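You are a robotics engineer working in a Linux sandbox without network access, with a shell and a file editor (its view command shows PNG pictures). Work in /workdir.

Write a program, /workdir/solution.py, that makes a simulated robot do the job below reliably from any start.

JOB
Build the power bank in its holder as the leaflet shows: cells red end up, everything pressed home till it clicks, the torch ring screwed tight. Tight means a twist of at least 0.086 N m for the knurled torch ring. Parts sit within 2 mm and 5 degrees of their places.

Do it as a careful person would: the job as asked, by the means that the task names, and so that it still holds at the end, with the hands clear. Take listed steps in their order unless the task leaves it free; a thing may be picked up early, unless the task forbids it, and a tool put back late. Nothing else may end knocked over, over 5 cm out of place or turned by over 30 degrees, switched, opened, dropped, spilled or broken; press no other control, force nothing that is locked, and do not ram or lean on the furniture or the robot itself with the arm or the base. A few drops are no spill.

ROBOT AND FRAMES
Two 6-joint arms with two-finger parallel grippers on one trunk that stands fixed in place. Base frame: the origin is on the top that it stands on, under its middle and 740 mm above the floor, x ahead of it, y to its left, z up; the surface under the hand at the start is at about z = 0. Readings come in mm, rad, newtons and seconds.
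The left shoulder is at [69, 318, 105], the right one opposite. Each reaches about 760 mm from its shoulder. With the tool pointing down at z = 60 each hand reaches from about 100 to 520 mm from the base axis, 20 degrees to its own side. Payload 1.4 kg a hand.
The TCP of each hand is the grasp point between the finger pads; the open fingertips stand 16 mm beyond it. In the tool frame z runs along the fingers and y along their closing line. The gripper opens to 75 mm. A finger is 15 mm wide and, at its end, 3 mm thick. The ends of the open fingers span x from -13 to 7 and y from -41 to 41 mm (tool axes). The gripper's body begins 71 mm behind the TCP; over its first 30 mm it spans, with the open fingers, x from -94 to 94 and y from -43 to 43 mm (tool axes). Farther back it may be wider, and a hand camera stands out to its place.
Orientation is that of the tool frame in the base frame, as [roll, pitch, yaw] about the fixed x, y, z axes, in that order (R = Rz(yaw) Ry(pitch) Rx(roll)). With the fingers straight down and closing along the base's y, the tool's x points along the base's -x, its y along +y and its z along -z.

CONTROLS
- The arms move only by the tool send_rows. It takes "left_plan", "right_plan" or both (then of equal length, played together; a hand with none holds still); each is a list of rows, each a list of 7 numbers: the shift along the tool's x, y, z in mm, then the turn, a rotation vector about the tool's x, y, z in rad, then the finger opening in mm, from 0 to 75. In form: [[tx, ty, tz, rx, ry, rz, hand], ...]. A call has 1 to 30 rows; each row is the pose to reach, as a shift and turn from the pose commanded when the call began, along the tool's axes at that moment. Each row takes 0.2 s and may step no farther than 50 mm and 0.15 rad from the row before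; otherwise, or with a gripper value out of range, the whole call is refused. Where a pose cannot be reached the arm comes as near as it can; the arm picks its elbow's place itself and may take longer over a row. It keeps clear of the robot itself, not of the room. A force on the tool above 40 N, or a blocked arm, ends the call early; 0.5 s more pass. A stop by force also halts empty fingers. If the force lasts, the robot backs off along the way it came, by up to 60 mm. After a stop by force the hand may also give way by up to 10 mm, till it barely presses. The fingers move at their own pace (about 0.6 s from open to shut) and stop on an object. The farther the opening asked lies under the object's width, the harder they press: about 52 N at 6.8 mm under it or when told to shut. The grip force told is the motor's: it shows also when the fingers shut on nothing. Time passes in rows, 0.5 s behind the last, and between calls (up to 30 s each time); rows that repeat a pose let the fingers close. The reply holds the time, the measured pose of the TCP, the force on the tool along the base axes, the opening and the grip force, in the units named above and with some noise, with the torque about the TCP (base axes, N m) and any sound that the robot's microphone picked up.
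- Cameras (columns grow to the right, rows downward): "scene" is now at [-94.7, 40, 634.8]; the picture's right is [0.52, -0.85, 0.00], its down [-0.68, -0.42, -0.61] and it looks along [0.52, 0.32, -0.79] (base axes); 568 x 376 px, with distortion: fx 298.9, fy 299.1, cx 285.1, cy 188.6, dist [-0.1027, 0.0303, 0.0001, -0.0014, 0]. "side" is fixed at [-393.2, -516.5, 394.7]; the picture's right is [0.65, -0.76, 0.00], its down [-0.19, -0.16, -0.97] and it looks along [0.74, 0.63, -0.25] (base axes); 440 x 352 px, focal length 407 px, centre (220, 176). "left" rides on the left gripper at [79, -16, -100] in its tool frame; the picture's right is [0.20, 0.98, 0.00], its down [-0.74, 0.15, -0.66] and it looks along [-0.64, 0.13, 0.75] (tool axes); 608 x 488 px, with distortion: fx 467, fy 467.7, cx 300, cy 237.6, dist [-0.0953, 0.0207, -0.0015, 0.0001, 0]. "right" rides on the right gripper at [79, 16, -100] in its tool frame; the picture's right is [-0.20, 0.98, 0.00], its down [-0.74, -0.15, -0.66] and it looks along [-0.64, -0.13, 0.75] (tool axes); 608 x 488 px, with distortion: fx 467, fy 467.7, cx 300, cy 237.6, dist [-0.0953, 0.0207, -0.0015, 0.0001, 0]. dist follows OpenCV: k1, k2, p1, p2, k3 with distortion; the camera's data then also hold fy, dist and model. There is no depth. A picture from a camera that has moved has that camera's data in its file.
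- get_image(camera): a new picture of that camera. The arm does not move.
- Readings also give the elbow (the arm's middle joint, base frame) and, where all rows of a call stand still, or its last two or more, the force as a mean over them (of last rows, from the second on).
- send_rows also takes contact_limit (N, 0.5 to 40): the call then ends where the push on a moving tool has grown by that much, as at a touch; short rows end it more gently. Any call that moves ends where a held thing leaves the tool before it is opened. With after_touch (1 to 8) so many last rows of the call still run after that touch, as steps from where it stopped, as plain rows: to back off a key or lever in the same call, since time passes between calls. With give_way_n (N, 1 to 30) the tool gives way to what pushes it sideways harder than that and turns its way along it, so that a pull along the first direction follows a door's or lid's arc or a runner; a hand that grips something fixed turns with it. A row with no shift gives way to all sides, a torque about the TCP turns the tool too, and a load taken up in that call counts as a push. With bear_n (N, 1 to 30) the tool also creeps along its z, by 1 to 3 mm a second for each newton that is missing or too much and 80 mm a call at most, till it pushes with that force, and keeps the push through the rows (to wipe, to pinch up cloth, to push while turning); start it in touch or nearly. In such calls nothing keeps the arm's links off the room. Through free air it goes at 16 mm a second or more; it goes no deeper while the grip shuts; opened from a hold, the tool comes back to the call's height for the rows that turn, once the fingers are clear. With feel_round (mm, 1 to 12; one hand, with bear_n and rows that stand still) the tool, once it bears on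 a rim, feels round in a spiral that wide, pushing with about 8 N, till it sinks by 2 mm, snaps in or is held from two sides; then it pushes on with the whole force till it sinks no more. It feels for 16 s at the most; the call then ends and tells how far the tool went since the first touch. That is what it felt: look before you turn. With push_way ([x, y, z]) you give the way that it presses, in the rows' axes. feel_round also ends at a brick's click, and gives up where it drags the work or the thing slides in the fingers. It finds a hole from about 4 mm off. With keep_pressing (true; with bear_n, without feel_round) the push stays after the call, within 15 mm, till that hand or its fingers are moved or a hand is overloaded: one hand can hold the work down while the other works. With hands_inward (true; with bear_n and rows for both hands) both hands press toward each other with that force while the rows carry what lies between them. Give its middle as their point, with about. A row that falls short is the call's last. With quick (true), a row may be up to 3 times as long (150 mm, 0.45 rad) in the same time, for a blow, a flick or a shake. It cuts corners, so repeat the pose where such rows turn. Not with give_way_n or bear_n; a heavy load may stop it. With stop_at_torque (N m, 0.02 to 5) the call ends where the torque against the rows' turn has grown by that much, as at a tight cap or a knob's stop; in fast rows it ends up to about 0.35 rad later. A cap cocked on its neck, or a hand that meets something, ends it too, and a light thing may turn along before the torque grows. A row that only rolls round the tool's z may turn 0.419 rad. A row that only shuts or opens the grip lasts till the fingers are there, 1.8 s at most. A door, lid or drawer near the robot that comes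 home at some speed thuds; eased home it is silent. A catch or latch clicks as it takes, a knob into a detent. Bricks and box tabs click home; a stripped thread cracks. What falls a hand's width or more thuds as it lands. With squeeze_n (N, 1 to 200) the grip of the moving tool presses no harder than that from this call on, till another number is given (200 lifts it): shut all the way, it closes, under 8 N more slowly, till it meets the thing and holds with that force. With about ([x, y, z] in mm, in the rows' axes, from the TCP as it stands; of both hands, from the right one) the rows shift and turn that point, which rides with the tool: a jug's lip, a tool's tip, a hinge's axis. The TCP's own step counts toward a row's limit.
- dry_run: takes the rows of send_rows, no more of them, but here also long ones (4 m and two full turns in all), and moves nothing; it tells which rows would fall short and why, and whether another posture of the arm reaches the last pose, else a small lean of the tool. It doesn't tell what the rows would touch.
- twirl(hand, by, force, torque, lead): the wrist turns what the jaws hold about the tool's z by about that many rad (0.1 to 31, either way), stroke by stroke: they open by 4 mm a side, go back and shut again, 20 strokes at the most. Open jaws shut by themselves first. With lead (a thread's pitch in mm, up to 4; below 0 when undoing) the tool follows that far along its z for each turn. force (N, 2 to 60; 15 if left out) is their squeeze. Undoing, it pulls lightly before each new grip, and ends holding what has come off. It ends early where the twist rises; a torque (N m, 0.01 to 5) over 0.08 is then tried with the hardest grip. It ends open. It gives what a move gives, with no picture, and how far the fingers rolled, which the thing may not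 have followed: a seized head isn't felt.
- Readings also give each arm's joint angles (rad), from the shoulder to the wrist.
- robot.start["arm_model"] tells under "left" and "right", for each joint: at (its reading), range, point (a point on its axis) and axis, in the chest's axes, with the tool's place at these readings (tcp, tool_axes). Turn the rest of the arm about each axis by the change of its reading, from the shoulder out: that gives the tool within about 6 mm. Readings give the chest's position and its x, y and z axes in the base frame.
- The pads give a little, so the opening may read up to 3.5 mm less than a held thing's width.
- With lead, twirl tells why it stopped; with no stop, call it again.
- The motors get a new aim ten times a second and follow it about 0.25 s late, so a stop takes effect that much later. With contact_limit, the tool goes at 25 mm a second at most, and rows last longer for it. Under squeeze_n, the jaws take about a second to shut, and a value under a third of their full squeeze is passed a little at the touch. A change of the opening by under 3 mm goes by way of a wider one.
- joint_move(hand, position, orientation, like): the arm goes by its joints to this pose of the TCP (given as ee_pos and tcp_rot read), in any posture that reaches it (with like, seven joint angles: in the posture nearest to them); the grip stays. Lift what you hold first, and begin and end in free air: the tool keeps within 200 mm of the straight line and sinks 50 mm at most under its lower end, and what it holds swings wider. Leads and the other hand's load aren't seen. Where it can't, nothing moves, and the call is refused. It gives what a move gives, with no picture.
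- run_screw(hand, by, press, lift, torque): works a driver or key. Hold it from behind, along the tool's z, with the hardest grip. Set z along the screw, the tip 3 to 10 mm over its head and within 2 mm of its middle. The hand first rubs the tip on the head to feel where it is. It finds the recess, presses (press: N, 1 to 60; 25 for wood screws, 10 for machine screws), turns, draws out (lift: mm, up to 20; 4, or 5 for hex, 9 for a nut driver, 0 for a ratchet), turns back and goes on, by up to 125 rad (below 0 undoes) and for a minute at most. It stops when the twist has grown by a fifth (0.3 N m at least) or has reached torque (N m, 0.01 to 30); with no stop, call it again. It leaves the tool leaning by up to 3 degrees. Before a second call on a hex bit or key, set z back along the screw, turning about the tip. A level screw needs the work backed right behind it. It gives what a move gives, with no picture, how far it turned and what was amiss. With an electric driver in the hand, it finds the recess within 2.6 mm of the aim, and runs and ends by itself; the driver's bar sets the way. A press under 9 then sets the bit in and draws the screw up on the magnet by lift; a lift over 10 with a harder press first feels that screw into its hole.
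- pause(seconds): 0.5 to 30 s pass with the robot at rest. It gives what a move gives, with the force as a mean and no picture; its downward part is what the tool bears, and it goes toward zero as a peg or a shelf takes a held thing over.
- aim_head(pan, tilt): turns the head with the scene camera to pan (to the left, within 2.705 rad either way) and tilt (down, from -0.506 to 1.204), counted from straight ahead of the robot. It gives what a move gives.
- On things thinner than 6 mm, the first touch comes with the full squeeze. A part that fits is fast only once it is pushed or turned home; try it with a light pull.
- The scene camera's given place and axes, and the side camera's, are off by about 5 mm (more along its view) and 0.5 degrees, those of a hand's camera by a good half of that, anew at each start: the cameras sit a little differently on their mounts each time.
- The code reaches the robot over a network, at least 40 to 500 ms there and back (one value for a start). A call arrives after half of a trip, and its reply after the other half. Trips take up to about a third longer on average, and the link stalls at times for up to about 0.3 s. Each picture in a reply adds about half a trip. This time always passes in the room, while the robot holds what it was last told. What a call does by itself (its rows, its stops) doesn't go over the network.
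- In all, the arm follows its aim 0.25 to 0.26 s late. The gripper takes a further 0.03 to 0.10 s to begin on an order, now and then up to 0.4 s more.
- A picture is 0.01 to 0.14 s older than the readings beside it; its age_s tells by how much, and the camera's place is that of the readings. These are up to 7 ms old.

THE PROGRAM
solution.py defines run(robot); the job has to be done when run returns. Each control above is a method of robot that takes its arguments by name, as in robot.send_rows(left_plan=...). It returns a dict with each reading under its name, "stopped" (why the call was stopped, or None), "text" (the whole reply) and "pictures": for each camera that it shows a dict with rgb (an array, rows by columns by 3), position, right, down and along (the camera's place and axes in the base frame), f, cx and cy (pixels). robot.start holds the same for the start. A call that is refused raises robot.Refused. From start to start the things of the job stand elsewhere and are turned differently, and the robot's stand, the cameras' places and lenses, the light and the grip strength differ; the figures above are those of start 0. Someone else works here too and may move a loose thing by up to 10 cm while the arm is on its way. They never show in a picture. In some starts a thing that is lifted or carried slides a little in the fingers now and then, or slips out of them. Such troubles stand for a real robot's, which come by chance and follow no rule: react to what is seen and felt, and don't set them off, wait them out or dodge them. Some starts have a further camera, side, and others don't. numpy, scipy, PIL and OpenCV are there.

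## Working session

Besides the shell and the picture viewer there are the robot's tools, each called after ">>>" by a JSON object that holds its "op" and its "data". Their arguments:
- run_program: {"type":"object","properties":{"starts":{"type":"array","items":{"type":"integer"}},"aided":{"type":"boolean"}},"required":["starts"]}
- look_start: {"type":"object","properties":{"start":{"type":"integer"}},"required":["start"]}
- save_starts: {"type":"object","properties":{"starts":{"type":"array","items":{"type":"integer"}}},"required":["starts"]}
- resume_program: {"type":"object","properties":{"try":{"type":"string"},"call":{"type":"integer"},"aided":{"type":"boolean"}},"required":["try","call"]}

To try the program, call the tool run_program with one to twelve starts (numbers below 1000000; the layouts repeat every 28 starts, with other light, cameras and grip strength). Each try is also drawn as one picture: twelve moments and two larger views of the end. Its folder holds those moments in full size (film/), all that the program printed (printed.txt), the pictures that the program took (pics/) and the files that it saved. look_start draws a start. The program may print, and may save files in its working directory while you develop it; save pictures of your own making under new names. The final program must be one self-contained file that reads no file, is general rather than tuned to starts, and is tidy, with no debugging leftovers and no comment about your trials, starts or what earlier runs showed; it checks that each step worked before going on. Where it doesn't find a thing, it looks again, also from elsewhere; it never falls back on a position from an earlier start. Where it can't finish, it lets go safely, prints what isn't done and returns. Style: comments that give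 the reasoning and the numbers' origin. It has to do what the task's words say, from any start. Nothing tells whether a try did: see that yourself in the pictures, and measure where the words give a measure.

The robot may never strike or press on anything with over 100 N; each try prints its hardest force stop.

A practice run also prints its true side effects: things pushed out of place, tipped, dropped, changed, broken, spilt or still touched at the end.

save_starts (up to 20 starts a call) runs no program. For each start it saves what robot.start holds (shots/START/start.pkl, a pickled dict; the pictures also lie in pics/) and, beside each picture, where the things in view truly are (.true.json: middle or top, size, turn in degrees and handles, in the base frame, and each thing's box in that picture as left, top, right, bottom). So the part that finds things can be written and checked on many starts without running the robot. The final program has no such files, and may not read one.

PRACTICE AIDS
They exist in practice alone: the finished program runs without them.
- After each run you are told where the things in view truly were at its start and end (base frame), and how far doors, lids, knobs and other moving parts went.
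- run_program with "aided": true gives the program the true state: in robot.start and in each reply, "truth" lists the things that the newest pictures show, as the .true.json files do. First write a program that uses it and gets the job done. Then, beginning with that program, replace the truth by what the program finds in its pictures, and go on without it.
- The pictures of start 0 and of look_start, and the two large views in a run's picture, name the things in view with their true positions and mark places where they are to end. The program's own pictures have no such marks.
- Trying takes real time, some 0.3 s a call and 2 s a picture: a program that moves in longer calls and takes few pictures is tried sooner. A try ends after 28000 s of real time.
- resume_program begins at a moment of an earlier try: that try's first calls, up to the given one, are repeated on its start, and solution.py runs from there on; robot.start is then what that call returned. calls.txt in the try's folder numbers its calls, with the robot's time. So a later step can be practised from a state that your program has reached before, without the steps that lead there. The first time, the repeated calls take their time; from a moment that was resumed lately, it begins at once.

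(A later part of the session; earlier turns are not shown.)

```bash
cd /workdir; cat src/50_find.py src/55_bench.py
```

```text
# ----------------------------------------------------------------------------
# Finding things in a picture.
# ----------------------------------------------------------------------------
def peaks(score, least, apart):
    """Rows and columns of the local maxima above least, the highest first."""
    top = (score > least) & (score == cv2.dilate(score, np.ones((apart, apart), np.uint8)))
    return sorted(zip(*np.nonzero(top)), key=lambda at: -score[at])


def find_holders(picture):
    """Poses at which the scene picture may show the holder, the likeliest first: a white frame
    that is brighter on all four sides than both the black foot in it and the mat round it."""
    step = 3.0  # mm, about a pixel
    y, x = np.meshgrid(np.arange(-750, 750, step), np.arange(100, 600, step))
    uv = picture.pixels(np.stack([x, y, np.full(x.shape, HOLDER_TOP)], -1))
    blue = np.log(sample(picture.smooth, uv)[..., 2] + 12)
    v, u = np.meshgrid(*[np.arange(-36, 37) * step] * 2)
    yaws, scores = np.arange(0, 180, 6) * DEG, []
    for yaw in yaws:
        a, b = u * np.cos(yaw) + v * np.sin(yaw), v * np.cos(yaw) - u * np.sin(yaw)

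        def mean(where):
            return cv2.filter2D(blue, -1, where.astype(np.float32) / where.sum())

        foot = np.maximum(*[mean((abs(a - s * 27) < 26) & (abs(b) < 20)) for s in (-1, 1)])
        frame = np.array([mean((abs(a - s * 68) < 5) & (abs(b) < 24)) for s in (-1, 1)]
                         + [mean((abs(b - s * 35) < 4) & (abs(a) < 60)) for s in (-1, 1)])
        mat = np.array([mean((abs(a - s * 90) < 7) & (abs(b) < 30)) for s in (-1, 1)]
                       + [mean((abs(b - s * 56) < 7) & (abs(a) < 60)) for s in (-1, 1)])
        scores.append(np.minimum(0.7 * (frame.min(0) - foot), np.median(frame - mat, 0)) * picture.sees(uv))
    scores = np.array(scores, np.float32)
    found = []
    for at in peaks(scores.max(0), 0.2, 21)[:4]:
        guess = inv(picture.pose) @ flat(x[at], y[at], 0, yaws[scores.argmax(0)[at]])
        fit = Fit(picture, holder_edges, guess, spread(4, 4, 0.1, 0.1, 0.1, 4), (3, 2))
        T = picture.pose @ fit.pose
        found.append((scores.max(0)[at] * fit.share, flat(T[0, 3], T[1, 3], 0, yaw_of(T))))
        log("holder?", vec(found[-1][1]), round(scores.max(0)[at], 2), round(fit.share, 2))  #D
    return [T for _, T in sorted(found, key=lambda pair: -pair[0])]


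class TopView:
    """A picture laid out on a level grid, in which the edges of a thing are sought at every place and turn."""

    def __init__(self, picture, step):
        self.picture, self.step, self.levels, self.maps = picture, step, {}, {}
        u, v = np.meshgrid(np.linspace(0, picture.width, 5), np.linspace(0, 0.83 * picture.height, 5))
        shown = np.vstack([picture.on_plane(np.c_[u.ravel(), v.ravel()], z)[:, :2] for z in (0, 65)])
        shown = np.clip(shown, picture.pose[:2, 3] - 420, picture.pose[:2, 3] + 420)
        low, high = shown.min(0) - 20, shown.max(0) + 20
        self.y, self.x = np.meshgrid(np.arange(low[1], high[1], step), np.arange(low[0], high[0], step))

    def level(self, z):
        """The slopes along x and y of the colours' logarithms on the plane at height z, over two steps of the grid."""
        if z not in self.levels:
            uv = self.picture.pixels(np.stack([self.x, self.y, np.full(self.x.shape, z)], -1))
            log = np.log(sample(self.picture.smooth, uv) + 12)
            shown = cv2.erode(self.picture.sees(uv).astype(np.float32), None)[..., None]
            self.levels[z] = [cv2.Sobel(log, -1, 1 - k, k, scale=0.25) * shown for k in (1, 0)]
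        return self.levels[z]

    def edge_map(self, z, colour, sector, border):
        """How well (0 to 100) an edge of this colour shows within a step of each place, facing one of 16 ways."""
        key = (round(z / 3) * 3, tuple(colour), border)
        if key not in self.maps:
            gx, gy = (slope @ np.float32(colour if colour.any() else 4 * BRIGHT) for slope in self.level(key[0]))
            strength, way = cv2.cartToPolar(-gx, -gy)
            strength = np.uint8(np.clip(250 * strength - 30, 0, 100))
            way = np.uint8(np.rint(way * 32 / np.pi))
            period = 64 if colour.any() else 32
            self.maps[key] = [np.pad(cv2.dilate(strength * ((way + np.uint8(67 - 4 * k)) % period <= 6), None), border).astype(np.uint16)
                              for k in range(16)]
        return self.maps[key][sector % 16]

    def search(self, kind, most):
        """The level poses at which the most of a kind's edges show."""
        border, (rows, columns) = int(np.linalg.norm(kind.size[:2]) / 2 / self.step) + 2, self.x.shape
        yaws = [0.0] if kind.round else np.arange(0, kind.period * DEG, 4 * self.step / kind.size[0])
        scores = np.zeros((len(yaws), rows, columns), np.uint16)
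        for score, yaw in zip(scores, yaws):
            places = np.rint(apply(turn(2, yaw), kind.template[:, :3]) / self.step).astype(int) + border
            sectors = np.rint((np.arctan2(kind.template[:, 7], kind.template[:, 6]) + yaw) * 8 / np.pi).astype(int)
            for edge, (i, j, _), sector in zip(kind.template, places, sectors):
                score += self.edge_map(edge[2] + kind.rests[0], edge[9:], sector, border)[i:i + rows, j:j + columns]
        best = cv2.GaussianBlur(scores.max(0).astype(np.float32), (0, 0), 0.7) / (100 * len(kind.template))
        return [flat(self.x[at], self.y[at], kind.rests[0], yaws[scores[:, at[0], at[1]].argmax()])
                for at in peaks(best, 0.15, int(kind.size[1] / self.step))[:most]]


class Thing:
    """A thing on the table. merit says how surely it is one, weight how well its pose is known."""

    def __init__(self, kind, pose, merit=1.0, weight=0.0):
        self.kind, self.pose, self.merit, self.weight = kind, pose, merit, weight
        self.tries = 0  # how often it was gone for in vain
        self.missed = []  # the tool's poses at which the fingers did not get it
        self.askew = kind is LYING_CELL  # a cell that may not stand upright, so that one picture cannot tell its pose

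    @property
    def box(self):
        return self.pose, self.kind.size

    @property
    def top(self):
        return self.pose @ shift(z=self.kind.size[2])


def leeway(leaning):
    """How far a thing's pose may be from a guess at it, if it may lean on something and if not."""
    return spread(8, 8, 6, 6, 6, 4) if leaning else spread(5, 5, 2, 1, 1, 3)


def sightings(picture, kinds, lost=(), expected=None):
    """The things of these kinds in a hand's picture. One that was lost may have landed on something, so it is also
    sought tilted; one that is expected is also sought just where it was. Other things that look alike fit by up to 0.6 of their edges."""
    views, eye = {False: TopView(picture, 2.0), True: TopView(picture, 1.0)}, picture.pose[:3, 3]
    for kind in kinds:
        prior, reaches = leeway(kind is BOARD or kind in lost), (5, 3, 2) if kind.round else (10, 6, 3, 2)
        stands = [(z, np.eye(4)) for z in kind.rests]
        if kind in lost:
            stands += [(12, np.eye(4))] + [(7, turn(axis, way * DEG)) for axis, most in ((0, 15), (1, 8)) for way in (-most, most)]
        fits = [max((Fit(picture, kind.edges, inv(picture.pose) @ shift(*(T[:3, 3] - eye) * (z - T[2, 3]) / (T[2, 3] - eye[2])) @ T @ lean, prior, reaches)
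                     for z, lean in stands), key=lambda fit: fit.count) for T in views[kind.round].search(kind, kind.count + 3)]
        again = [best_fit(picture, kind.edges, inv(picture.pose) @ expected.pose, prior, (4, 8), around(4))] if expected and expected.kind is kind else []
        for fit in fits + again:
            whole, ease = fit.count / len(kind.edges(inv(fit.pose)[:3, 3])), 0.1 * (fit in again)
            if fit.share > 0.62 - ease and whole > 0.45 - ease:
                yield Thing(kind, picture.pose @ fit.pose, (2 * fit.share + whole) / 3, whole ** 2 / np.linalg.norm(fit.pose[:3, 3]))


# A cell as one picture shows it, however it lies: the eye, the ray to the middle of the red band,
# the way across that ray in which the red end points, and whether the picture holds all of it.
Streak = collections.namedtuple("Streak", "eye ray way whole")


def streaks(picture):
    """The patches of green with red at one end that are as wide as a cell, and longer than that."""
    log, eye = np.log(picture.smooth + 12), picture.pose[:3, 3]
    green = (log[..., 1] - log[..., ::2].max(2) > 0.2) & picture.clear
    red = (log @ RED > 0.4) & (log[..., 1] - log[..., 2] < 0.4) & picture.clear  # and not orange
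    both = cv2.morphologyEx(np.uint8(green | red), cv2.MORPH_CLOSE, np.ones((7, 7)))  # closing bridges the glint
    for outline in cv2.findContours(both, cv2.RETR_EXTERNAL, cv2.CHAIN_APPROX_SIMPLE)[0]:
        if cv2.contourArea(outline) < 200:
            continue
        patch = cv2.fillConvexPoly(np.zeros_like(both), cv2.convexHull(outline), 1) > 0
        if not 0.015 < red[patch].mean() < 0.3 or green[patch].mean() < 0.3:
            continue
        rays = picture.rays(np.argwhere(patch)[:, ::-1]) @ picture.pose[:3, :3].T
        rays /= np.linalg.norm(rays, axis=1, keepdims=True)
        ray, middle = rays[red[patch]].mean(0), rays.mean(0)
        way, across = np.linalg.svd(rays - middle, full_matrices=False)[2][:2]
        ray -= across * ((ray - middle) @ across)
        if 13 < np.ptp(rays @ across) * (eye[2] - 25) / abs(middle[2]) < 26 and np.ptp(rays @ way) > 1.6 * np.ptp(rays @ across):
            rim = np.argwhere(cv2.dilate(np.uint8(patch), np.ones((5, 5))))[:, ::-1]
            yield Streak(eye, ray / np.linalg.norm(ray), way * np.sign((ray - middle) @ way), picture.sees(rim, 1).all())


def cell_pose(views):
    """A cell's pose from its streaks in several pictures. Each puts its axis in a plane through the eye.
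    As far as they leave it open, it lies flat on the table."""
    axis = np.linalg.svd([np.cross(view.ray, view.way) for view in views] + [(0, 0, 0.04)])[2][2]
    axis *= np.sign(sum(view.way for view in views) @ axis)
    A, b = np.diag([0, 0, 1e-3]), np.array([0, 0, 9e-3])
    for view in views:
        # The band's near side lies on average 7 mm off the axis, so its ray meets the axis farther on.
        slant, across = view.ray @ axis, np.eye(3) - np.outer(view.ray, view.ray)
        A, b = A + across, b + across @ (view.eye - axis * (58.4 + 7 * slant / np.sqrt(max(1 - slant ** 2, 0.05))))
    return flat(*np.linalg.solve(A, b), np.arctan2(axis[1], axis[0])) @ turn(1, np.arccos(axis[2]))


# ----------------------------------------------------------------------------
# The work bench: where the holder and the parts are.
# ----------------------------------------------------------------------------
# The robot's fixed parts as boxes (pose and size; round if as long as wide): the head's post, which leans back, and the arms' bases.
ROBOT = [(shift(5, 0), (115, 115, 50)), (shift(10, 0) @ turn(1, -0.2), (70, 70, 700)),
         *[(shift(*base[:2]), (100, 100, 140)) for base in ARM_BASE.values()]]


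class Bench:
    # The hand's views of the holder for calibrating: the tool's yaw, outward lean and sideways lean (degrees)
    # and the camera's distance. They turn each wrist joint both ways and keep the fingers above the parts.
    VANTAGES = ((-90, 0, 0, 250), (-50, 15, 10, 260), (0, 0, -15, 240), (0, 5, 10, 270), (50, -12, 0, 225),
                (100, 10, 10, 240), (80, 0, 0, 225))

    def __init__(self, robot):
        self.robot = robot
        self.arms = [Arm(robot, hand) for hand in ARM_BASE]
        self.lenses = {}  # a picture of each hand, to tell what it would see from elsewhere
        self.calibration = None
        self.busy = None  # the arm that is not parked
        self.seen = []  # what was taken for a loose part or a rack
        self.lost = set()  # the kinds of which one fell or vanished
        self.blocks = []  # the tray's blocks, as boxes
        self.built = []  # the parts in the holder, with their poses in its frame

    @property
    def holder(self):
        return self.calibration.holder

    @property
    def things(self):
        return [thing for kind in KINDS for thing in self.known(kind)]

    @property
    def stack(self):
        """The height of the work in the holder, with 7 mm for the pins, sockets or neck on its top part."""
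        return max([19.0] + [thing.pose[2, 3] + thing.kind.size[2] + 7 for thing in self.built])

    @property
    def ceiling(self):
        """The height above which the hand and its load may cross: the tallest part, the sleeve, stands 80 high."""
        return max(95.0, self.stack + 12)

    def work_edges(self, eye):
        """The edges of the holder and of the large parts in it, less what they hide of each other."""
        owners = [(None, holder_edges(eye))]
        for thing in self.built:
            if thing.merit and thing.kind in (GREY_SPACER, ORANGE_SPACER, SLEEVE, COVER):
                owners.append((thing, moved(thing.pose, thing.kind.edges, eye)))
        return np.vstack([edges[~self.behind(eye, edges[:, :3], [thing.box for thing in self.built if thing is not owner])]
                          for owner, edges in owners])

    @staticmethod
    def behind(eye, points, boxes):
        """Which points these boxes hide from the eye."""
        found = np.zeros(len(points), bool)
        for pose, size in boxes:
            found |= hidden(apply(inv(pose), eye), apply(inv(pose), points), np.multiply(size, (-0.5, -0.5, 0)), np.multiply(size, (0.5, 0.5, 1)))
        return found

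    def park(self):
        if self.busy:
            self.busy.travel(PARKED, self.ceiling)
        self.busy = None

    def use(self, arm):
        """One arm works at a time."""
        if arm is not self.busy:
            self.park()
        self.busy = arm

    def travel(self, arm, q, opening=None):
        self.use(arm)
        if not arm.travel(q, self.ceiling, opening):
            raise Trouble("the robot itself is in the way")

    def visit(self, arm, q):
        """A picture from the posture q, or None if the robot itself is in the way."""
        self.use(arm)
        return arm.look() if arm.travel(q, self.ceiling, OPEN) else None

    def find_holder(self):
        for arm in self.arms:
            arm.learn_aim(rise=15)
            self.travel(arm, PARKED)
            self.busy, self.lenses[arm] = None, arm.look()
        pan = self.robot.start["head pan, tilt"][0]
        for aside in (0.0, -0.6, 0.6):
            self.robot.aim_head(pan=pan + aside, tilt=0.98)
            for guess in find_holders(Picture(self.robot.get_image(camera="scene")["pictures"]["scene"]))[:2]:
                for arm in self.arms:
                    arm.model.set(0 * arm.model.errors)
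                self.calibration = Calibration([arm.model for arm in self.arms], guess)
                self.arms.sort(key=lambda arm: arm.outward(guess)[1])
                if self.calibrate(self.arms[0]):
                    # The other arm joins in only where it is near enough to look at the holder.
                    if self.arms[1].outward(guess)[1] > 540 or not self.calibrate(self.arms[1]):
                        del self.arms[1]
                    return
        raise Trouble("the holder was not found")

    def calibrate(self, arm):
        """Looks at the holder from several sides, first from high up. Tells whether it is there."""
        middle = apply(self.holder, [(0, 0, HOLDER_TOP)])
        corners = apply(self.holder, [(x, y, HOLDER_TOP) for x in (-75, 0, 75) for y in (-40, 0, 40)])
        if not any(self.view_holder(*view) for views in self.overviews(corners, [arm], 2) for view in views):
            return False
        way = arm.outward(self.holder)[0]
        for yaw, out, side, distance in self.VANTAGES:
            T = turn(2, np.arctan2(way[1], way[0])) @ turn(1, -out * DEG) @ turn(0, side * DEG) @ turn(2, yaw * DEG) @ DOWN
            ahead = apply(T @ arm.model.mount, [(0, -0.22 * distance, distance)])  # in the picture's free half
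            T = shift(*(middle - ahead)[0]) @ T
            T = shift(*way * max(0, 175 - arm.outward(T @ WRIST)[1])) @ T  # keeps the wrist off the arm itself
            if arm.room(T) > -0.3:
                self.view_holder(arm, arm.aloft(arm.leaning(T), self.ceiling, hand_points(OPEN)))
        log("errors", arm.hand, (arm.model.errors / arm.model.SIGMA).round(1), vec(self.holder))  #D
        return True

    def view_holder(self, arm, q):
        """Adds a picture of the fingers and the holder to the calibration. Tells whether the holder was in it."""
        picture, calibration = self.visit(arm, q), self.calibration
        if picture is None:
            return False
        first = not any(model is arm.model for model, *_ in calibration.holder_views)
        masked, picture.clear = picture.clear, np.ones_like(picture.clear)
        J = twists(inv(arm.model.mount))
        fit = Fit(picture, lambda eye: finger_edges(OPEN), inv(arm.model.mount), J.T @ spread(2, 2, 3, 0.3, 0.3, 0.3) @ J,
                  (20, 16, 12, 8, 5, 3, 2) if first else (6, 3, 2))
        if fit.share > 0.5:
            calibration.finger_views.append((arm.model, fit))
        fingers = fit.share  #D
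        picture.clear = masked
        guess, prior = calibration.prior(arm.model, arm.q)
        fit = best_fit(picture, holder_edges, guess, prior / 4, (14,), around(9, 6 if first else 1))
        keep(arm, picture, "holder", fit=fit.pose)  #D
        log("cal", round(fingers, 2), round(fit.share, 2), fit.count, vec(inv(guess) @ fit.pose))  #D
        if fit.share < 0.62 or fit.count < 40:
            return False
        calibration.holder_views.append((arm.model, arm.q, fit))
        calibration.solve(3)
        return True

    def lookouts(self, arm):
        """Postures in which the hand's camera looks down from 300 to 400 mm, near the arm or farther out.
        Toward the middle the head's post ends the swing."""
        inward = -1 if arm.hand == "left" else 1
        postures = ((-12, 17, 0, 22), (-12, 17, 0, 0), (2, -10, 14, 22), (8, -32, 30, 22))
        for swing, (shoulder, elbow, lean, roll), side in itertools.product(range(-119, 78, 7), postures, (-1, 1)):
            q = np.array([inward * swing, shoulder, elbow, -lean - shoulder - elbow, roll * side, -90 * side]) * DEG
            q = arm.leaning(arm.model.tool(q))
            if (roll or swing > 60) and self.clearance(apply(arm.model.tool(q), BODY), self.fixtures()) > 45:
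                yield q

    def overviews(self, points, arms, rounds):
        """Rounds of few lookouts (arm and joints); with each round every point is seen from one place more."""
        choices, shown = [], []
        for arm in arms:
            lens = self.lenses[arm]
            margin = cv2.distanceTransform(np.pad(lens.clear, 1).astype(np.uint8), cv2.DIST_L2, 3)
            for q in self.lookouts(arm):
                P = apply(inv(arm.model.tool(q) @ arm.model.mount), points)
                inside = sample(margin, lens.project(P)[None] + 1)[0]
                choices.append((arm, q))
                shown.append((inside > 30) * (P[:, 2] < 520) * (1 + inside / 3000))
        shown, wanted = np.array(shown), np.zeros(len(points))
        for _ in range(rounds):
            wanted, picked = wanted + 1, []
            while (shown @ (wanted > 0)).max() > 0.004 * len(points):
                best = (shown @ (wanted > 0)).argmax()
                wanted, shown[best] = wanted - (shown[best] > 0), 0
                picked.append(choices[best])
            yield sorted(picked, key=lambda view: (view[0] is not self.busy, view[1][5], view[1][0] * view[1][5]))

    def fixtures(self):
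        """What stands in the room: the robot, the leaflet on its stand behind the holder, and the walls at their nearest."""
        x, y = self.holder[:2, 3]
        return [*ROBOT, (shift(x + 270, y + 35) @ turn(1, 0.2) @ shift(200), (400, 490, 900)),
                (shift(x + 620, y), (400, 3000, 900)), (shift(x, y + 750), (3000, 400, 900))]

    def holder_boxes(self):
        return [(self.holder, (150, 80, 15)), (self.holder, (117, 54, self.stack))]

    def obstacles(self, *ignored):
        return self.fixtures() + self.holder_boxes() + self.blocks + [thing.box for thing in self.things if thing not in ignored]

    @staticmethod
    def clearance(points, boxes):
        """The least distance of the points from the boxes; below 0 inside one."""
        least = np.inf
        for pose, size in boxes:
            out = abs(apply(inv(pose), points) - (0, 0, size[2] / 2))
            out = np.c_[np.hypot(*out.T[:2]), out[:, 2]] - np.array(size[1:]) / 2 if size[0] == size[1] else out - np.array(size) / 2
            least = min(least, (np.linalg.norm(np.maximum(out, 0), axis=1) + np.minimum(out.max(1), 0)).min())
        return least

    def zone(self):
        """Points all over the stretch of table on which the job's parts may lie."""
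        x, y = self.holder[:2, 3]
        points = np.array([(a, b, 30.0) for a in np.arange(-20, x + 330, 25) for b in np.arange(y - 420, y + 360, 25)])
        return points[np.min([np.linalg.norm(points[:, :2] - base[:2], axis=1) for base in [*ARM_BASE.values(), (0, 0)]], 0) > 70]

    def wanted(self, kind):
        return kind.count - sum(thing.kind is kind for thing in self.built)

    def known(self, kind, least=0.0):
        """The surest things of a kind, as many as the job still has."""
        found = sorted((thing for thing in self.seen if thing.kind is kind and thing.merit > least), key=lambda thing: -thing.merit)
        return found if kind in (CELL, LYING_CELL) and self.wanted(CELL) else found[:self.wanted(kind)]

    def strays(self, picture, ignored=None):
        """The streaks in a picture that are neither of a known cell nor of a drawing on the leaflet."""
        tops = [self.holder @ thing.top for thing in self.built if thing.kind is CELL] + [thing.top for thing in self.known(CELL) if thing is not ignored]
        return [streak for streak in streaks(picture) if self.clearance([cell_pose([streak])[:3, 3]], self.fixtures()) > 0
                and all(np.linalg.norm(np.cross(apply(top, (0, 0, -9)) - streak.eye, streak.ray)) > 12 for top in tops)]

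    def note(self, picture, expected=None):
        """Brings the list of things up to date with a picture, and gives those that it shows."""
        shown = []
        kinds = [kind for kind in KINDS if self.wanted(kind)]
        for new in sorted(sightings(picture, kinds, self.lost - {CELL}, expected), key=lambda thing: -thing.merit):
            middle = [new.pose[:3, 3] * (1, 1, 0) + (0, 0, 7)]
            on_holder = new.kind in self.lost - {CELL} and apart(new.pose, self.holder) > 10
            if self.clearance(middle, self.fixtures() + self.holder_boxes() * (not on_holder)) < 0:
                continue  # the work itself, or a drawing on the leaflet
            same = [thing for thing in self.seen if thing.kind is new.kind and apart(thing.top, new.top) < 16 + new.kind.size[0] / 6]
            old = min(same, key=lambda thing: apart(thing.top, new.top), default=None)
            if old is None:
                self.seen.append(new)
            elif old not in shown and not old.askew:
                old.merit = max(old.merit, new.merit)
                if new.weight > 0.5 * old.weight:
                    old.pose, old.weight = new.pose, new.weight
            shown.append(old or new)
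        for thing in [thing for thing in self.seen if thing not in shown and thing.kind is not RACK and not thing.askew]:
            top = apply(thing.pose, thing.kind.corners[thing.kind.corners[:, 2] > 0] * (1.3, 1.3, 1))
            clear = picture.sees(picture.pixels(top), 15) & ~self.behind(picture.pose[:3, 3], top, self.obstacles(thing))
            if clear.all() and 60 < apply(inv(picture.pose), top)[:, 2].mean() < 270:
                self.seen.remove(thing)  # it would be in plain view, so it is gone
        # A standing cell can look like a lying one, so those are sought only when none is known to stand any more.
        for streak in self.strays(picture) if len(self.built) > 1 and self.wanted(CELL) and not self.known(CELL) else ():
            new = Thing(LYING_CELL, cell_pose([streak]) @ inv(TOPPLED), 0.9 if streak.whole else 0.7)
            if all(apart(thing.pose, new.pose) > 20 for thing in self.seen if thing.kind is LYING_CELL):
                self.seen.append(new)
        return shown

    def survey(self, points, rounds, counts):
        """Looks over these points of the table, round by round, till so many things of each kind are known.
        Within a round only sure ones count: the best false sightings reach a merit of 0.8."""
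        def enough(least):
            return all(len(self.known(kind, least)) >= count for kind, count in counts.items()) or self.known(LYING_CELL, least)

        for views in self.overviews(points, self.arms, rounds) if len(points) and not enough(0) else ():
            for view in itertools.takewhile(lambda view: not enough(0.8), views):
                picture = self.visit(*view)
                if picture:
                    self.note(picture)
                    keep(view[0], picture, "survey")  #D
            log(" surveyed", [len(self.known(kind)) for kind in counts])  #D
            if enough(0):
                break

    def take_stock(self):
        self.survey(self.zone(), 2, {kind: kind.count for kind in KINDS})
        # The tray's three blocks stand in a row, 74 mm apart, with the contact plates on the first two.
        for blue, red in itertools.product(self.known(BLUE_PLATE), self.known(RED_PLATE)):
            if abs(apart(blue.pose, red.pose) - 74) < 12:
                side = np.sign((inv(blue.pose) @ red.pose)[1, 3])
                tray = flat(*red.pose[:2, 3], 0, yaw_of(blue.pose) + wrap(yaw_of(red.pose) - yaw_of(blue.pose), np.pi) / 2)
                self.blocks = [(tray, (140, 214, 3)), (tray @ shift(0, 74 * side), (44, 24, 12))]

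    def search(self, kind, near):
        """Looks for a thing that is missing: first round the place where it last was, then everywhere."""
        zone = self.zone()
        self.survey(zone[np.linalg.norm((zone - near[:3, 3])[:, :2], axis=1) < 125], 2, {kind: 1})
        self.survey(zone, 3, {kind: 1})

    def fix(self, arm, picture):
        """Corrects the arm's pose by a picture of the work."""
        prior = self.calibration.prior(arm.model, arm.q)[1] / 4 if arm.sure is None else arm.sure
        guess = inv(picture.pose) @ self.holder
        fit = best_fit(picture, self.work_edges, guess, prior, (4, 10))
        keep(arm, picture, "fix", fit=fit.pose, built=[(t.kind.name, t.pose) for t in self.built])  #D
        log(" fix", round(fit.share, 2), fit.count, vec(inv(guess) @ fit.pose), "sd", np.sqrt(np.diag(np.linalg.inv(fit.info + prior)))[:3])  #D
        if fit.count > 8 and fit.share > 0.45 + 3 / fit.count:
            if arm.sure is None and fit.count > 20:
                self.calibration.holder_views.append((arm.model, arm.q, fit))
                self.calibration.solve(1)
            arm.local = self.holder @ inv(arm.model.tool(arm.q) @ arm.model.mount @ fit.pose)
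            arm.sure = np.linalg.inv(np.linalg.inv(prior + fit.info) + self.calibration.expect(arm.model, arm.q)[2])
            picture.pose = arm.pose @ arm.model.mount
```

```bash
cd /workdir; cat dev/base.py dev/full.py dev/top.py dev/drop.py ed.py ov.sh; cat t47.py; cat off.py
```

```text
import pickle,os,time,traceback
cv2.setNumThreads(1)
np.set_printoptions(precision=2,suppress=True,linewidth=250)
LOG=[];VIEWS=[]
def log(*a):
    with open('log.txt','a') as f: print(*a,file=f)
def vec(T): return to_vec(T)*[1,1,1,1/DEG,1/DEG,1/DEG]
class Rec:
    def __init__(s,robot,n0=0): s.r=robot;s.start=robot.start;s.Refused=robot.Refused;s.n=n0
    def __getstate__(s): return {'n':s.n}
    def __setstate__(s,d): s.__dict__.update(d)
    def __getattr__(s,n):
        if n.startswith('__'): raise AttributeError(n)
        def f(**k):
            r=getattr(s.r,n)(**k);s.n+=1
            LOG.append((s.n,n,{a:b for a,b in k.items() if 'plan' not in a},{a:b for a,b in r.items() if a not in('pictures','text')}))
            ex={a:b for a,b in r.items() if not a.startswith(('left_','right_','chest','head','stops so')) and a not in('pictures','text','truth','clock','taken') and 'joints allow' not in a and b}
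            if ex: log('   #',s.n,n,str(ex)[:330])
            return r
        return f
def keep(arm,p,tag,**k):
    if not hasattr(p,'jpg'): p.jpg=cv2.imencode('.jpg',p.rgb[:,:,::-1],[cv2.IMWRITE_JPEG_QUALITY,96,cv2.IMWRITE_JPEG_SAMPLING_FACTOR,cv2.IMWRITE_JPEG_SAMPLING_FACTOR_444])[1]
    VIEWS.append(dict(tag=tag,n=arm.robot.n,jpg=p.jpg,focal=p.focal,centre=p.centre,dist=p.dist,pose=p.pose,clear=cv2.imencode('.png',p.clear.astype(np.uint8))[1],q=arm.q,width=arm.width,hand=arm.hand,mount=arm.model.mount,**k))
def truly(T,kind):
    for l in LOG[::-1]:
        if l[1]=='get_image': return [(t['centre'],t['yaw'],t['tilt']) for t in l[3].get('truth',[]) if {'cover':'top','cell':'lithium'}.get(kind.name,kind.name) in t['name'] and np.linalg.norm(np.array(t['centre'][:2])-T[:2,3])<(14 if kind is CELL else 60)]
def run(robot):
    import sys,types
    m=types.ModuleType('sol');m.__dict__.update(globals());sys.modules['sol']=m
    for v in list(globals().values()):
        if isinstance(v,(type,types.FunctionType)) and v.__module__==__name__: v.__module__='sol'
    t=time.time()
    try: main(Rec(robot))
    except Exception: log(traceback.format_exc());print(traceback.format_exc()[-300:])
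    finally: log('end',len(LOG),'calls',round(time.time()-t),'s, cpu',round(time.process_time()));pickle.dump((LOG,VIEWS),open('log.pkl','wb'))
def main(robot):
    Job(robot).work()
def main(robot):
    global STEPS
    STEPS=STEPS[-4:];Job(robot).work()
class DropJob(Job):
    def cycle(self,goals,off):
        for _ in range(6):
            ask=[t for t in self.known(CELL) if t.askew]
            if ask and ask[0].weight==0 and not hasattr(ask[0],'ex'):
                ask[0].ex=1;self.examine(ask[0],self.busy)
            if not self.known(LYING_CELL): break
            self.stand_up(self.known(LYING_CELL)[0])
        grip=self.fetch(CELL,goals);arm=grip.arm
        arm.follow([arm.leaning(shift(*off)@arm.pose)],0.3)
        log('DROP',off,vec(arm.pose@arm.held))
        arm.grip(30);arm.follow([arm.leaning(shift(z=15)@arm.pose)],0.5);arm.grip(0);self.recover()
def main(robot):
    j=DropJob(robot);j.find_holder();j.take_stock();pickle.dump((j.holder, [(t.kind.name, t.pose) for t in j.things]), open('things.pkl', 'wb'))
    j.built=[Thing(BLUE_PLATE,shift(z=11),0),Thing(GREY_SPACER,shift(z=13),0)];step=STEPS[2]
    goals=[j.holder@p@shift(z=10) for p in j.places(step)]
    rng=np.random.default_rng(int(j.holder[1,3]))
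    for r,z in ((2.5,0),(5,0),(7,10),(3,0),(0,0)):
        a=rng.uniform(0,6.28);log('=== cycle t',j.busy.reply['clock'],'call',robot.n)
        if j.busy.reply['clock']>620: break
        j.persist(j.cycle,goals,(r*np.cos(a),r*np.sin(a),z))
    j.withdraw()
def sub(f,a,b):
    import glob
    f=glob.glob('/workdir/src/'+f+'*')[0] if f.isdigit() else f
    s=open(f).read();assert s.count(a)==1,(f,a,s.count(a));open(f,'w').write(s.replace(a,b))
def cut(f,a,z,b):
    """replace from a up to (not including) z; z None = end of file"""
    import glob
    f=glob.glob('/workdir/src/'+f+'*')[0] if f.isdigit() else f
    s=open(f).read();assert s.count(a)==1,(f,a,s.count(a));i=s.index(a);j=len(s) if z is None else s.index(z,i+1);open(f,'w').write(s[:i]+b+s[j:])
#!/bin/bash
for r in "$@"; do echo "--- $r"; grep -E "===|TROUBLE|MISSED|make way|rake|surveyed|^end|examined|inspect False|thud|pop|crack|DROP|borne|Error" $r/log.txt | sed -E "s/=== //; s/ call / #/; s/\('persist', [0-9]+\), //; s/['()]//g; s/ contact plate| cell spacer//; s/\.[0-9]+ #/ #/" | tr -s ' '| cut -c1-150 | uniq -c | sed -E 's/^ +1 //; s/^ +([0-9]+) /\1x/' | tr '\n' '|'; echo; done
from t46 import *
P=[(r,topic(v)) for r,v in S if not(r=='032_start0' and 550<v['n']<650) and not(r=='032_start38' and v['width']<20)]
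def go(a,b,r,z,n=16):
    sh=lambda eye:np.vstack([circle(0,0,10,a,ANY,32),circle(0,0,10,b,ANY,32),circle(0,0,z,r,ANY,n)]);o=[]
    for run,p in P:
        held=p.v['width']<20;f=best_fit(p,sh,p.v['fit'],spread(3,.2,.03,.1,.1,.1) if held else leeway(False),(4,8),REFLECTOR.offsets[:5]);o.append((held,f.share,(p.pose@f.pose)[2,3],vec(inv(p.v['fit'])@f.pose)[0]))
    o=np.array(o);h=o[:,0]>0;print(a,b,r,z,o[h,1].mean().round(3),o[h,1].min().round(2),o[~h,1].mean().round(3),o[~h,2].round(1),o[h,3].mean().round(2))
for a in [(8.62,10.02,3,1),(8.7,9.65,3,1),(8.7,9.8,3,1),(8.8,9.8,3,1),(8.6,9.7,3,1),(8.7,9.7,3,.5),(8.7,9.7,3,1.5),(8.7,9.7,2.9,1)]: go(*a)
import glob
for _f in sorted(glob.glob('/workdir/src/*.py'))+['/workdir/dev/base.py']: exec(compile(open(_f).read(),_f,'exec'))
from mont import *
from scipy.optimize import least_squares
log=print
def getlog(run): return pickle.load(open(glob.glob(f'/workdir/runs/{run}')[0]+'/log.pkl','rb'))
def topic(v):
    p=Picture.__new__(Picture);p.rgb=v['rgb'] if 'rgb' in v else cv2.imdecode(v['jpg'],1)[:,:,::-1].copy();p.height,p.width=p.rgb.shape[:2];p.focal,p.centre,p.dist,p.pose=v['focal'],v['centre'],v['dist'],v['pose']
    p.smooth=cv2.GaussianBlur(p.rgb.astype(np.float32),(0,0),0.7);p.clear=(np.unpackbits(v['clear']).reshape(p.height,p.width) if 'rgb' in v else cv2.imdecode(v['clear'],0))>0;p.v=v;return p
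def pics(run,tag=None): return [topic(v) for v in getlog(run)[1] if tag is None or v['tag'].startswith(tag)]
def draw(p,shape,T,fit=None,sc=2,size=None,crop=True):
    uv=p.project(apply(T,shape(inv(T)[:3,3])[:,:3]))
    lo=np.clip(uv.min(0)-15,0,[p.width-10,p.height-10]);hi=np.clip(uv.max(0)+15,lo+10,[p.width,p.height])
    if not crop: lo=np.zeros(2);hi=np.array([p.width,p.height])
    if size: sc=size/(hi-lo).max()
    im=p.rgb[:,:,::-1].copy();im[~p.clear]=im[~p.clear]*0.7+[40,0,0]
    im=cv2.resize(im,None,fx=sc,fy=sc,interpolation=cv2.INTER_CUBIC)
    for u in uv: cv2.circle(im,tuple(np.rint(((u+.5)*sc-.5)*16).astype(int).tolist()),16,(255,0,255),-1,cv2.LINE_AA,4)
    if fit is not None and fit.count:
        for u in p.project(apply(T,fit.points)): cv2.circle(im,tuple(np.rint(((u+.5)*sc-.5)*16).astype(int).tolist()),16,(0,255,255),-1,cv2.LINE_AA,4)
    lo=lo*sc;hi=hi*sc
    return im[int(lo[1]):int(hi[1]),int(lo[0]):int(hi[0])][::-1,::-1].copy()
_s=open('/workdir/shapes_dev.py').read();exec(_s[_s.index('def shapefit'):])

class Mock:
    """kinematic stand-in for checking the code's flow"""
    Refused=ValueError
    def __init__(s,n=0):
        s.start=pickle.load(open(f'/workdir/shots/{n}/start.pkl','rb'));s.r={k:v for k,v in s.start.items() if k not in('pictures','arm_model','text')};s.n=0;s.rows=0
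    def put(s,h,T,like=None):
        q=least_squares(lambda q:to_vec(inv(T)@tool_at(h,q))*[1,1,1,200,200,200],read_joints(s.r,h)).x;g=1 if h=='left' else -1
        if (q<JOINT_LOW).any() or (q>JOINT_HIGH).any(): print('LIMIT',q/DEG)
        s.r[h+'_ee_pos']=T[:3,3];s.r[h+'_tcp_rot']=Rotation.from_matrix(T[:3,:3]).as_euler('xyz');s.r[h+'_joint angles']=[-g*q[0],q[1],0,q[2]+np.pi/2,q[3]+np.pi/2,g*q[4]+np.pi/2,g*q[5]]
    def joint_move(s,hand,position,orientation,like):
        s.put(hand,read_pose({'a_ee_pos':position,'a_tcp_rot':orientation},'a'));return dict(s.r,stopped=None)
    def send_rows(s,**k):
        h='left' if 'left_plan' in k else 'right';T=P=read_pose(s.r,h)
        for r in k[h+'_plan']:
            U=T@from_vec(r);v=to_vec(inv(P)@U);P=U;s.rows+=1
            if np.linalg.norm(v[:3])>50 or np.linalg.norm(v[3:])>.15: print('REFUSED',v)
            s.put(h,U)
        return dict(s.r,stopped=None)
    def get_image(s,camera): return {'pictures':s.start['pictures']}
    def aim_head(s,**k): return {}
    def dry_run(s,**k): return {}
def bench(H,cls=None):
    b=(cls or Bench)(Rec(Mock()))
    for arm in b.arms: arm.learn_aim(15);b.lenses[arm]=arm.look()
    b.calibration=Calibration([a.model for a in b.arms],H);b.arms.sort(key=lambda a:a.outward(H)[1]);return b
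```

```bash
cd /workdir; cat t46.py t48.py; sed -i 's/^for a in \[.*/for a in [(8.8,9.8,3,1.5),(8.8,9.8,3,2),(8.8,9.8,3,2.5),(8.8,9.8,3.1,2),(8.8,9.8,2.9,2),(8.9,9.8,3,2),(8.8,9.9,3,2)]: go(*a)/' t47.py; python3 t47.py; grep -n -B12 -A8 "TROUBLE" runs/032_start38/log.txt | cut -c1-260 | tail -90
```

```text
from off import *
S=[]
for run in sorted(glob.glob('runs/02[89]*')+glob.glob('runs/03[02]*')):
    L,V=getlog(run[5:]);last=None
    for v in V:
        if v['tag']=='reflector' and np.linalg.norm(v['fit'][:3,3])<175 and v['width']<60:
            if last is None or abs(last['q']-v['q']).max()>0.03: S.append((run[5:],v))
            last=v
if __name__=='__main__':
  ims=[];lab=[]
  for run,v in S:
    p=topic(v);x,y=np.meshgrid(np.linspace(-12,12,193),np.linspace(-12,12,193));uv=p.project(apply(v['fit'],np.stack([y,x,0*x+10],-1)))
    im=cv2.remap(p.rgb[:,:,::-1].copy(),uv[...,0].astype('f'),uv[...,1].astype('f'),cv2.INTER_CUBIC)
    for a in np.arange(12)*30*DEG:
        for r in (8,10): cv2.circle(im,(round(96+8*r*np.cos(a)),round(96+8*r*np.sin(a))),1,(255,0,255),-1)
    ims.append(im);lab.append(f"{run[1:3]}/{run[9:]} {v['n']} w{v['width']:.0f} z{(p.pose@v['fit'])[2,3]:.0f}")
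  print(len(S));mont(ims[:32],'v/a.png',8,1,lab[:32])
from off import *
def mk(col):
    def sh(eye):
        rim = np.vstack(rectangle(0, 0, 0, 112, 49, col, 30));mouth = rim[:, :2] + (eye[:2] - rim[:, :2]) * 80 / eye[2]
        return np.vstack([sleeve_outline(eye), rim[(abs(mouth) < (55, 23.5)).all(1)]])
    return sh
for run in sorted(glob.glob('runs/02[589]*')+glob.glob('runs/03[02]*')):
    V=[v for v in getlog(run[5:])[1] if v['tag']=='sleeve' and 45<v['width']<60][:3];o=[]
    for col in (-1.5*BLUE,-1.5*BLUE+BRIGHT,ANY):
        o.append([])
        for v in V:
            g=V[0]['fit'];J=twists(shift(z=-12)@v['mount']@g);pr=J.T@spread(3,.3,2,1.5,2,.5)@J;p=topic(v)
            f=best_fit(p,mk(col),g,pr,(4,14,30),[(0,0,-z) for z in range(0,45,10)]);o[-1].append(f"{f.share:.2f}/{np.linalg.norm(vec(inv(g)@f.pose)[:3]):.1f}")
    if V: print(run[5:],*[' '.join(x)+' |' for x in o])
8.8 9.8 3 1.5 0.799 0.65 0.906 [-1.1 -0.3  0.8  2.4 98.  -2.8 -9.4  0.7  2.6  2.4  2.5  2.2  1.9] -0.01
8.8 9.8 3 2 0.851 0.7 0.908 [-1.   0.1  1.4  3.1 98.5 -2.3 -8.6  1.3  2.6  2.4  2.5  2.3  2. ] -0.06
8.8 9.8 3 2.5 0.781 0.65 0.912 [-1.   0.4  2.   3.5 98.4 -2.  -6.8  1.9  2.7  2.5  2.6  2.3  2. ] -0.11
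8.8 9.8 3.1 2 0.827 0.65 0.905 [-0.8 -0.2  1.4  3.2 98.6 -2.4 -9.   1.1  2.4  2.2  2.4  2.2  1.9] -0.06
8.8 9.8 2.9 2 0.858 0.7 0.912 [-1.1  0.4  1.5  3.1 98.3 -2.3 -0.7  1.5  2.7  2.5  2.6  2.4  2. ] -0.06
8.9 9.8 3 2 0.826 0.72 0.912 [-1.8 -0.7  0.8  2.7 97.9 -3.1 -7.   0.5  2.   1.8  2.1  1.7  1.4] -0.06
8.8 9.9 3 2 0.848 0.7 0.92 [-1.6 -0.1  0.8  2.6 97.9 -3.1 -8.4  1.   1.8  1.6  1.6  1.4  1.2] -0.06
445-   # 718 dry_run {'left hand would fall short': "row 22, 23, 24, 25, 26 (row 22: the arm would meet the robot's body; short by 22.0 mm and 0.0 rad; no clear posture reaches the last pose from here)"}
446-   # 719 dry_run {'left hand would fall short': "row 21, 22, 23, 24, 25 (row 21: the arm would meet the robot's body; short by 23.0 mm and 0.0 rad; no clear posture reaches the last pose from here)"}
447-   # 720 dry_run {'left hand would fall short': "row 22, 23, 24, 25, 26 (row 22: the arm would meet the robot's body; short by 23.0 mm and 0.0 rad; no clear posture reaches the last pose from here)"}
448-   # 721 dry_run {'left hand would fall short': "row 22, 23, 24, 25, 26 (row 22: the arm would meet the robot's body; short by 23.0 mm and 0.0 rad; no clear posture reaches the last pose from here)"}
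449-   # 722 dry_run {'left hand would fall short': "row 22, 23, 24, 25, 26 (row 22: the arm would meet the robot's body; short by 23.0 mm and 0.0 rad; no clear posture reaches the last pose from here)"}
--
611-   # 899 dry_run {'left hand would fall short': "row 8, 9, 10, 11, 12 (row 8: the arm would meet the robot's body; short by 8.0 mm and 0.0 rad; another posture of the arm reaches the last pose)"}
612-   # 900 dry_run {'left hand would fall short': "row 18, 19, 20, 21, 22 (row 18: the arm would meet the robot's body; short by 8.0 mm and 0.0 rad; another posture of the arm reaches the last pose)"}
613-   # 901 dry_run {'left hand would fall short': "row 9, 10, 11, 12, 13, 14 (row 9: the arm would meet the robot's body; short by 18.0 mm and 0.0 rad; another posture of the arm reaches the last pose)"}
614-   # 902 dry_run {'left hand would fall short': "row 21, 22, 23, 24, 25, 26 (row 21: the arm would meet the robot's body; short by 18.0 mm and 0.105 rad; another posture of the arm reaches the last pose)"}
615- grip 8.2 left [ 0.    0.    6.98  0.   40.    0.  ] 36.0 q [-51.79  19.26  36.94 -19.3   -5.75   8.05]
616- close 1.0 64 [-0.7  -0.93  3.86 -1.23  2.78  0.  ]
617-  down [ 0.75 -0.63 10.44]
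618- table 8.899214722654612 10.726891263342615
619- lined 0 [-0.86  1.06 -0.11]
620- lined 0 [-0.83  0.63 -0.05]
621- lined 0 [-0.76  0.59 -0.08]
622- at [-1.45 -0.13  0.3   0.06 -0.24 -0.09]
623:TROUBLE the fingers missed the reflector [('persist', 2153), ('put_in', 2050), ('fetch', 1878), ('make_way', 1834), ('shift_aside', 1803), ('take', 1791), ('pick', 1695)]
624-   # 916 dry_run {'left hand would fall short': "row 20, 21, 22, 23, 24, 25 (row 20: the arm would meet the robot's body; short by 4.0 mm and 0.0 rad; no clear posture reaches the last pose from here)"}
625-   # 917 dry_run {'left hand would fall short': "row 21, 22, 23, 24, 25, 26 (row 21: the arm would meet the robot's body; short by 4.0 mm and 0.0 rad; no clear posture reaches the last pose from here)"}
626-   # 918 dry_run {'left hand would fall short': "row 18, 19, 20, 21, 22 (row 18: the arm would meet the robot's body; short by 23.0 mm and 0.0 rad; no clear posture reaches the last pose from here)"}
627-   # 919 dry_run {'left hand would fall short': "row 22, 23, 24, 25, 26 (row 22: the arm would meet the robot's body; short by 23.0 mm and 0.0 rad; no clear posture reaches the last pose from here)"}
628-   # 920 dry_run {'left hand would fall short': "row 18, 19, 20, 21, 22 (row 18: the arm would meet the robot's body; short by 23.0 mm and 0.0 rad; no clear posture reaches the last pose from here)"}
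629-   # 921 dry_run {'left hand would fall short': "row 22, 23, 24, 25, 26 (row 22: the arm would meet the robot's body; short by 23.0 mm and 0.0 rad; no clear posture reaches the last pose from here)"}
630-   # 922 dry_run {'left hand would fall short': "row 21, 22, 23, 24, 25, 26 (row 21: the arm would meet the robot's body; short by 4.0 mm and 0.0 rad; no clear posture reaches the last pose from here)"}
631-   # 923 dry_run {'left hand would fall short': "row 22, 23, 24, 25, 26 (row 22: the arm would meet the robot's body; short by 24.0 mm and 0.0 rad; no clear posture reaches the last pose from here)"}
--
725-   # 1018 dry_run {'left hand would fall short': "row 16, 17, 18, 19, 20 (row 16: the arm would meet the robot's body; short by 22.0 mm and 0.0 rad; no clear posture reaches the last pose from here; it does with the tool turned by [-0.087, 0.419, 0.297] ra
726- inspect True [106.28 204.38   1.16  -0.74   0.52  -0.04] moved [ 2.02 -0.1  -6.76] things 4
727-   # 1023 dry_run {'left hand would fall short': "row 10, 11, 12, 13, 14, 15 (row 10: the arm would meet the robot's body; short by 7.0 mm and 0.017 rad; another posture of the arm reaches the last pose)"}
728-   # 1024 dry_run {'left hand would fall short': "row 19, 20, 21, 22, 23, 24 (row 19: the arm would meet the robot's body; short by 7.0 mm and 0.017 rad; another posture of the arm reaches the last pose)"}
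729-   # 1025 dry_run {'left hand would fall short': "row 12, 13, 14, 15, 16, 17 (row 12: the arm would meet the robot's body; short by 16.0 mm and 0.052 rad; another posture of the arm reaches the last pose)"}
730-   # 1026 dry_run {'left hand would fall short': "row 21, 22, 23, 24, 25, 26 (row 21: the arm would meet the robot's body; short by 16.0 mm and 0.052 rad; another posture of the arm reaches the last pose)"}
731- grip 8.3 left [ 0.    0.    6.98  0.   40.    0.  ] 36.0 q [-51.54  21.48  36.04 -17.39  -6.6    7.01]
732- close 1.0 64 [ 0.78 -0.79  0.57 -0.05  0.12 -0.  ]
733-  down [-0.97  0.75 10.11]
734- table 8.47979428713376 10.223134146839644
735- lined 0 [-0.02  0.55 -0.03]
736- at [-0.68 -0.41 -0.31  0.02  0.12 -0.02]
737:TROUBLE the fingers missed the reflector [('persist', 2153), ('put_in', 2050), ('fetch', 1878), ('make_way', 1834), ('shift_aside', 1803), ('take', 1791), ('pick', 1695)]
738-   # 1037 dry_run {'left hand would fall short': "row 20, 21, 22, 23, 24, 25 (row 20: the arm would meet the robot's body; short by 4.0 mm and 0.0 rad; no clear posture reaches the last pose from here)"}
739-   # 1038 dry_run {'left hand would fall short': "row 21, 22, 23, 24, 25, 26 (row 21: the arm would meet the robot's body; short by 4.0 mm and 0.0 rad; no clear posture reaches the last pose from here)"}
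740-   # 1039 dry_run {'left hand would fall short': "row 18, 19, 20, 21, 22 (row 18: the arm would meet the robot's body; short by 23.0 mm and 0.0 rad; no clear posture reaches the last pose from here)"}
741-   # 1040 dry_run {'left hand would fall short': "row 22, 23, 24, 25, 26 (row 22: the arm would meet the robot's body; short by 23.0 mm and 0.0 rad; no clear posture reaches the last pose from here)"}
742-   # 1041 dry_run {'left hand would fall short': "row 21, 22, 23, 24, 25, 26 (row 21: the arm would meet the robot's body; short by 4.0 mm and 0.0 rad; no clear posture reaches the last pose from here)"}
743-   # 1042 dry_run {'left hand would fall short': "row 22, 23, 24, 25, 26 (row 22: the arm would meet the robot's body; short by 24.0 mm and 0.0 rad; no clear posture reaches the last pose from here)"}
744-   # 1043 dry_run {'left hand would fall short': "row 18, 19, 20, 21, 22 (row 18: the arm would meet the robot's body; short by 23.0 mm and 0.0 rad; no clear posture reaches the last pose from here)"}
745-   # 1044 dry_run {'left hand would fall short': "row 22, 23, 24, 25, 26 (row 22: the arm would meet the robot's body; short by 23.0 mm and 0.0 rad; no clear posture reaches the last pose from here)"}
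--
845-   # 1145 dry_run {'left hand would fall short': "row 16, 17, 18, 19, 20 (row 16: the arm would meet the robot's body; short by 20.0 mm and 0.0 rad; no clear posture reaches the last pose from here; it does with the tool turned by [-0.087, 0.419, 0.314] ra
846- inspect True [106.79 203.33   0.35  -2.31  -1.44   0.  ] moved [ 2.8  -1.95 -9.98] things 4
847-   # 1150 dry_run {'left hand would fall short': "row 10, 11, 12, 13, 14, 15 (row 10: the arm would meet the robot's body; short by 8.0 mm and 0.017 rad; another posture of the arm reaches the last pose)"}
848-   # 1151 dry_run {'left hand would fall short': "row 18, 19, 20, 21, 22, 23 (row 18: the arm would meet the robot's body; short by 8.0 mm and 0.017 rad; another posture of the arm reaches the last pose)"}
849-   # 1152 dry_run {'left hand would fall short': "row 12, 13, 14, 15, 16, 17 (row 12: the arm would meet the robot's body; short by 17.0 mm and 0.035 rad; another posture of the arm reaches the last pose)"}
850-   # 1153 dry_run {'left hand would fall short': "row 20, 21, 22, 23, 24, 25 (row 20: the arm would meet the robot's body; short by 17.0 mm and 0.035 rad; another posture of the arm reaches the last pose)"}
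851- grip 8.5 left [ 0.    0.    6.98  0.   40.    0.  ] 36.0 q [-51.85  19.16  37.16 -18.68  -6.36   7.67]
852- close 1.0 64 [ 0.43 -0.28  1.37  0.03  0.24 -0.  ]
853-  down [-0.7   0.83 11.36]
854- table 9.881926088799492 11.625721475726454
855- lined 0 [-0.05 -0.27 -0.07]
856- at [ 0.21  0.21 -0.42  0.05 -0.02 -0.04]
857:TROUBLE the fingers missed the reflector [('persist', 2153), ('put_in', 2050), ('fetch', 1878), ('make_way', 1834), ('shift_aside', 1803), ('take', 1791), ('pick', 1695)]
858-   # 1164 dry_run {'left hand would fall short': "row 21, 22, 23, 24, 25 (row 21: the arm would meet the robot's body; short by 23.0 mm and 0.0 rad; no clear posture reaches the last pose from here)"}
859-   # 1165 dry_run {'left hand would fall short': "row 22, 23, 24, 25, 26 (row 22: the arm would meet the robot's body; short by 23.0 mm and 0.0 rad; no clear posture reaches the last pose from here)"}
860-   # 1166 dry_run {'left hand would fall short': "row 18, 19, 20, 21, 22 (row 18: the arm would meet the robot's body; short by 22.0 mm and 0.0 rad; no clear posture reaches the last pose from here)"}
861-   # 1167 dry_run {'left hand would fall short': "row 22, 23, 24, 25, 26 (row 22: the arm would meet the robot's body; short by 22.0 mm and 0.0 rad; no clear posture reaches the last pose from here)"}
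862-   # 1168 dry_run {'left hand would fall short': "row 22, 23, 24, 25, 26 (row 22: the arm would meet the robot's body; short by 23.0 mm and 0.0 rad; no clear posture reaches the last pose from here)"}
863-   # 1169 dry_run {'left hand would fall short': "row 22, 23, 24, 25, 26 (row 22: the arm would meet the robot's body; short by 23.0 mm and 0.0 rad; no clear posture reaches the last pose from here)"}
864-   # 1170 dry_run {'left hand would fall short': "row 18, 19, 20, 21, 22 (row 18: the arm would meet the robot's body; short by 23.0 mm and 0.0 rad; no clear posture reaches the last pose from here)"}
865-   # 1171 dry_run {'left hand would fall short': "row 22, 23, 24, 25, 26 (row 22: the arm would meet the robot's body; short by 22.0 mm and 0.0 rad; no clear posture reaches the last pose from here)"}
--
962-   # 1272 dry_run {'left hand would fall short': "row 19, 20, 21, 22, 23, 24, 25, 26 (row 19: the arm would meet the robot's body; short by 8.0 mm and 0.017 rad; no clear posture reaches the last pose from here)"}
963-   # 1273 dry_run {'left hand would fall short': "row 19, 20, 21, 22, 23, 24, 25, 26 (row 19: the arm would meet the robot's body; short by 15.0 mm and 0.017 rad; no clear posture reaches the last pose from here)"}
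964-   # 1274 dry_run {'left hand would fall short': "row 21, 22, 23, 24, 25, 26 (row 21: the arm would meet the robot's body; short by 28.0 mm and 0.017 rad; no clear posture reaches the last pose from here)"}
965-   # 1275 dry_run {'left hand would fall short': "row 15, 16, 17, 18, 19, 20, 21, 22 (row 15: the arm would meet the robot's body; short by 12.0 mm and 0.017 rad; no clear posture reaches the last pose from here)"}
966-   # 1276 dry_run {'left hand would fall short': "row 20, 21, 22, 23, 24, 25, 26 (row 20: the arm would meet the robot's body; short by 11.0 mm and 0.017 rad; no clear posture reaches the last pose from here)"}
967- grip 10.5 left [ 0.    0.    5.53  0.   30.    0.  ] 36.0 q [-52.05  11.2   41.18 -22.09  -5.83   8.38]
968- close 0.98 63 [ 0.24 -0.67 -0.45  0.03 -0.01 -0.  ]
969-  down [-0.53  0.6   8.93]
970- table 6.026824099350126 7.338600887049001
971- lined 0 [ 0.01 -0.56 -0.04]
972- at [ 0.55  0.39  0.07 -0.05 -0.02 -0.07]
973-   # 1285 send_rows {'left hand out of reach, approached as far as the arm can': "row 2 (row 2: the arm would meet the robot's body; short by 9.0 mm and 0.0 rad)"}
974:TROUBLE the arm was stopped: left hand out of reach, approached as far as the arm can [('persist', 2153), ('put_in', 2050), ('fetch', 1878), ('make_way', 1834), ('shift_aside', 1803), ('take', 1791), ('pick', 1706), ('follow', 852), ('send', 811)]
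975-   # 1286 send_rows {'left hand out of reach, approached as far as the arm can': "row 2 (row 2: the arm would meet the robot's body; short by 23.0 mm and 0.0 rad)"}
976- held 0.46 17 [ 1.23 -0.32  0.    0.01 -0.    0.  ] 17.8
977-  down [-0.17  0.45  4.74]
978- put down [-0.68  0.1   4.46 -0.05  0.23 -0.29] [394.56 331.47   0.     0.     0.   -60.  ] []
979-end 1298 calls 2247 s, cpu 226
```

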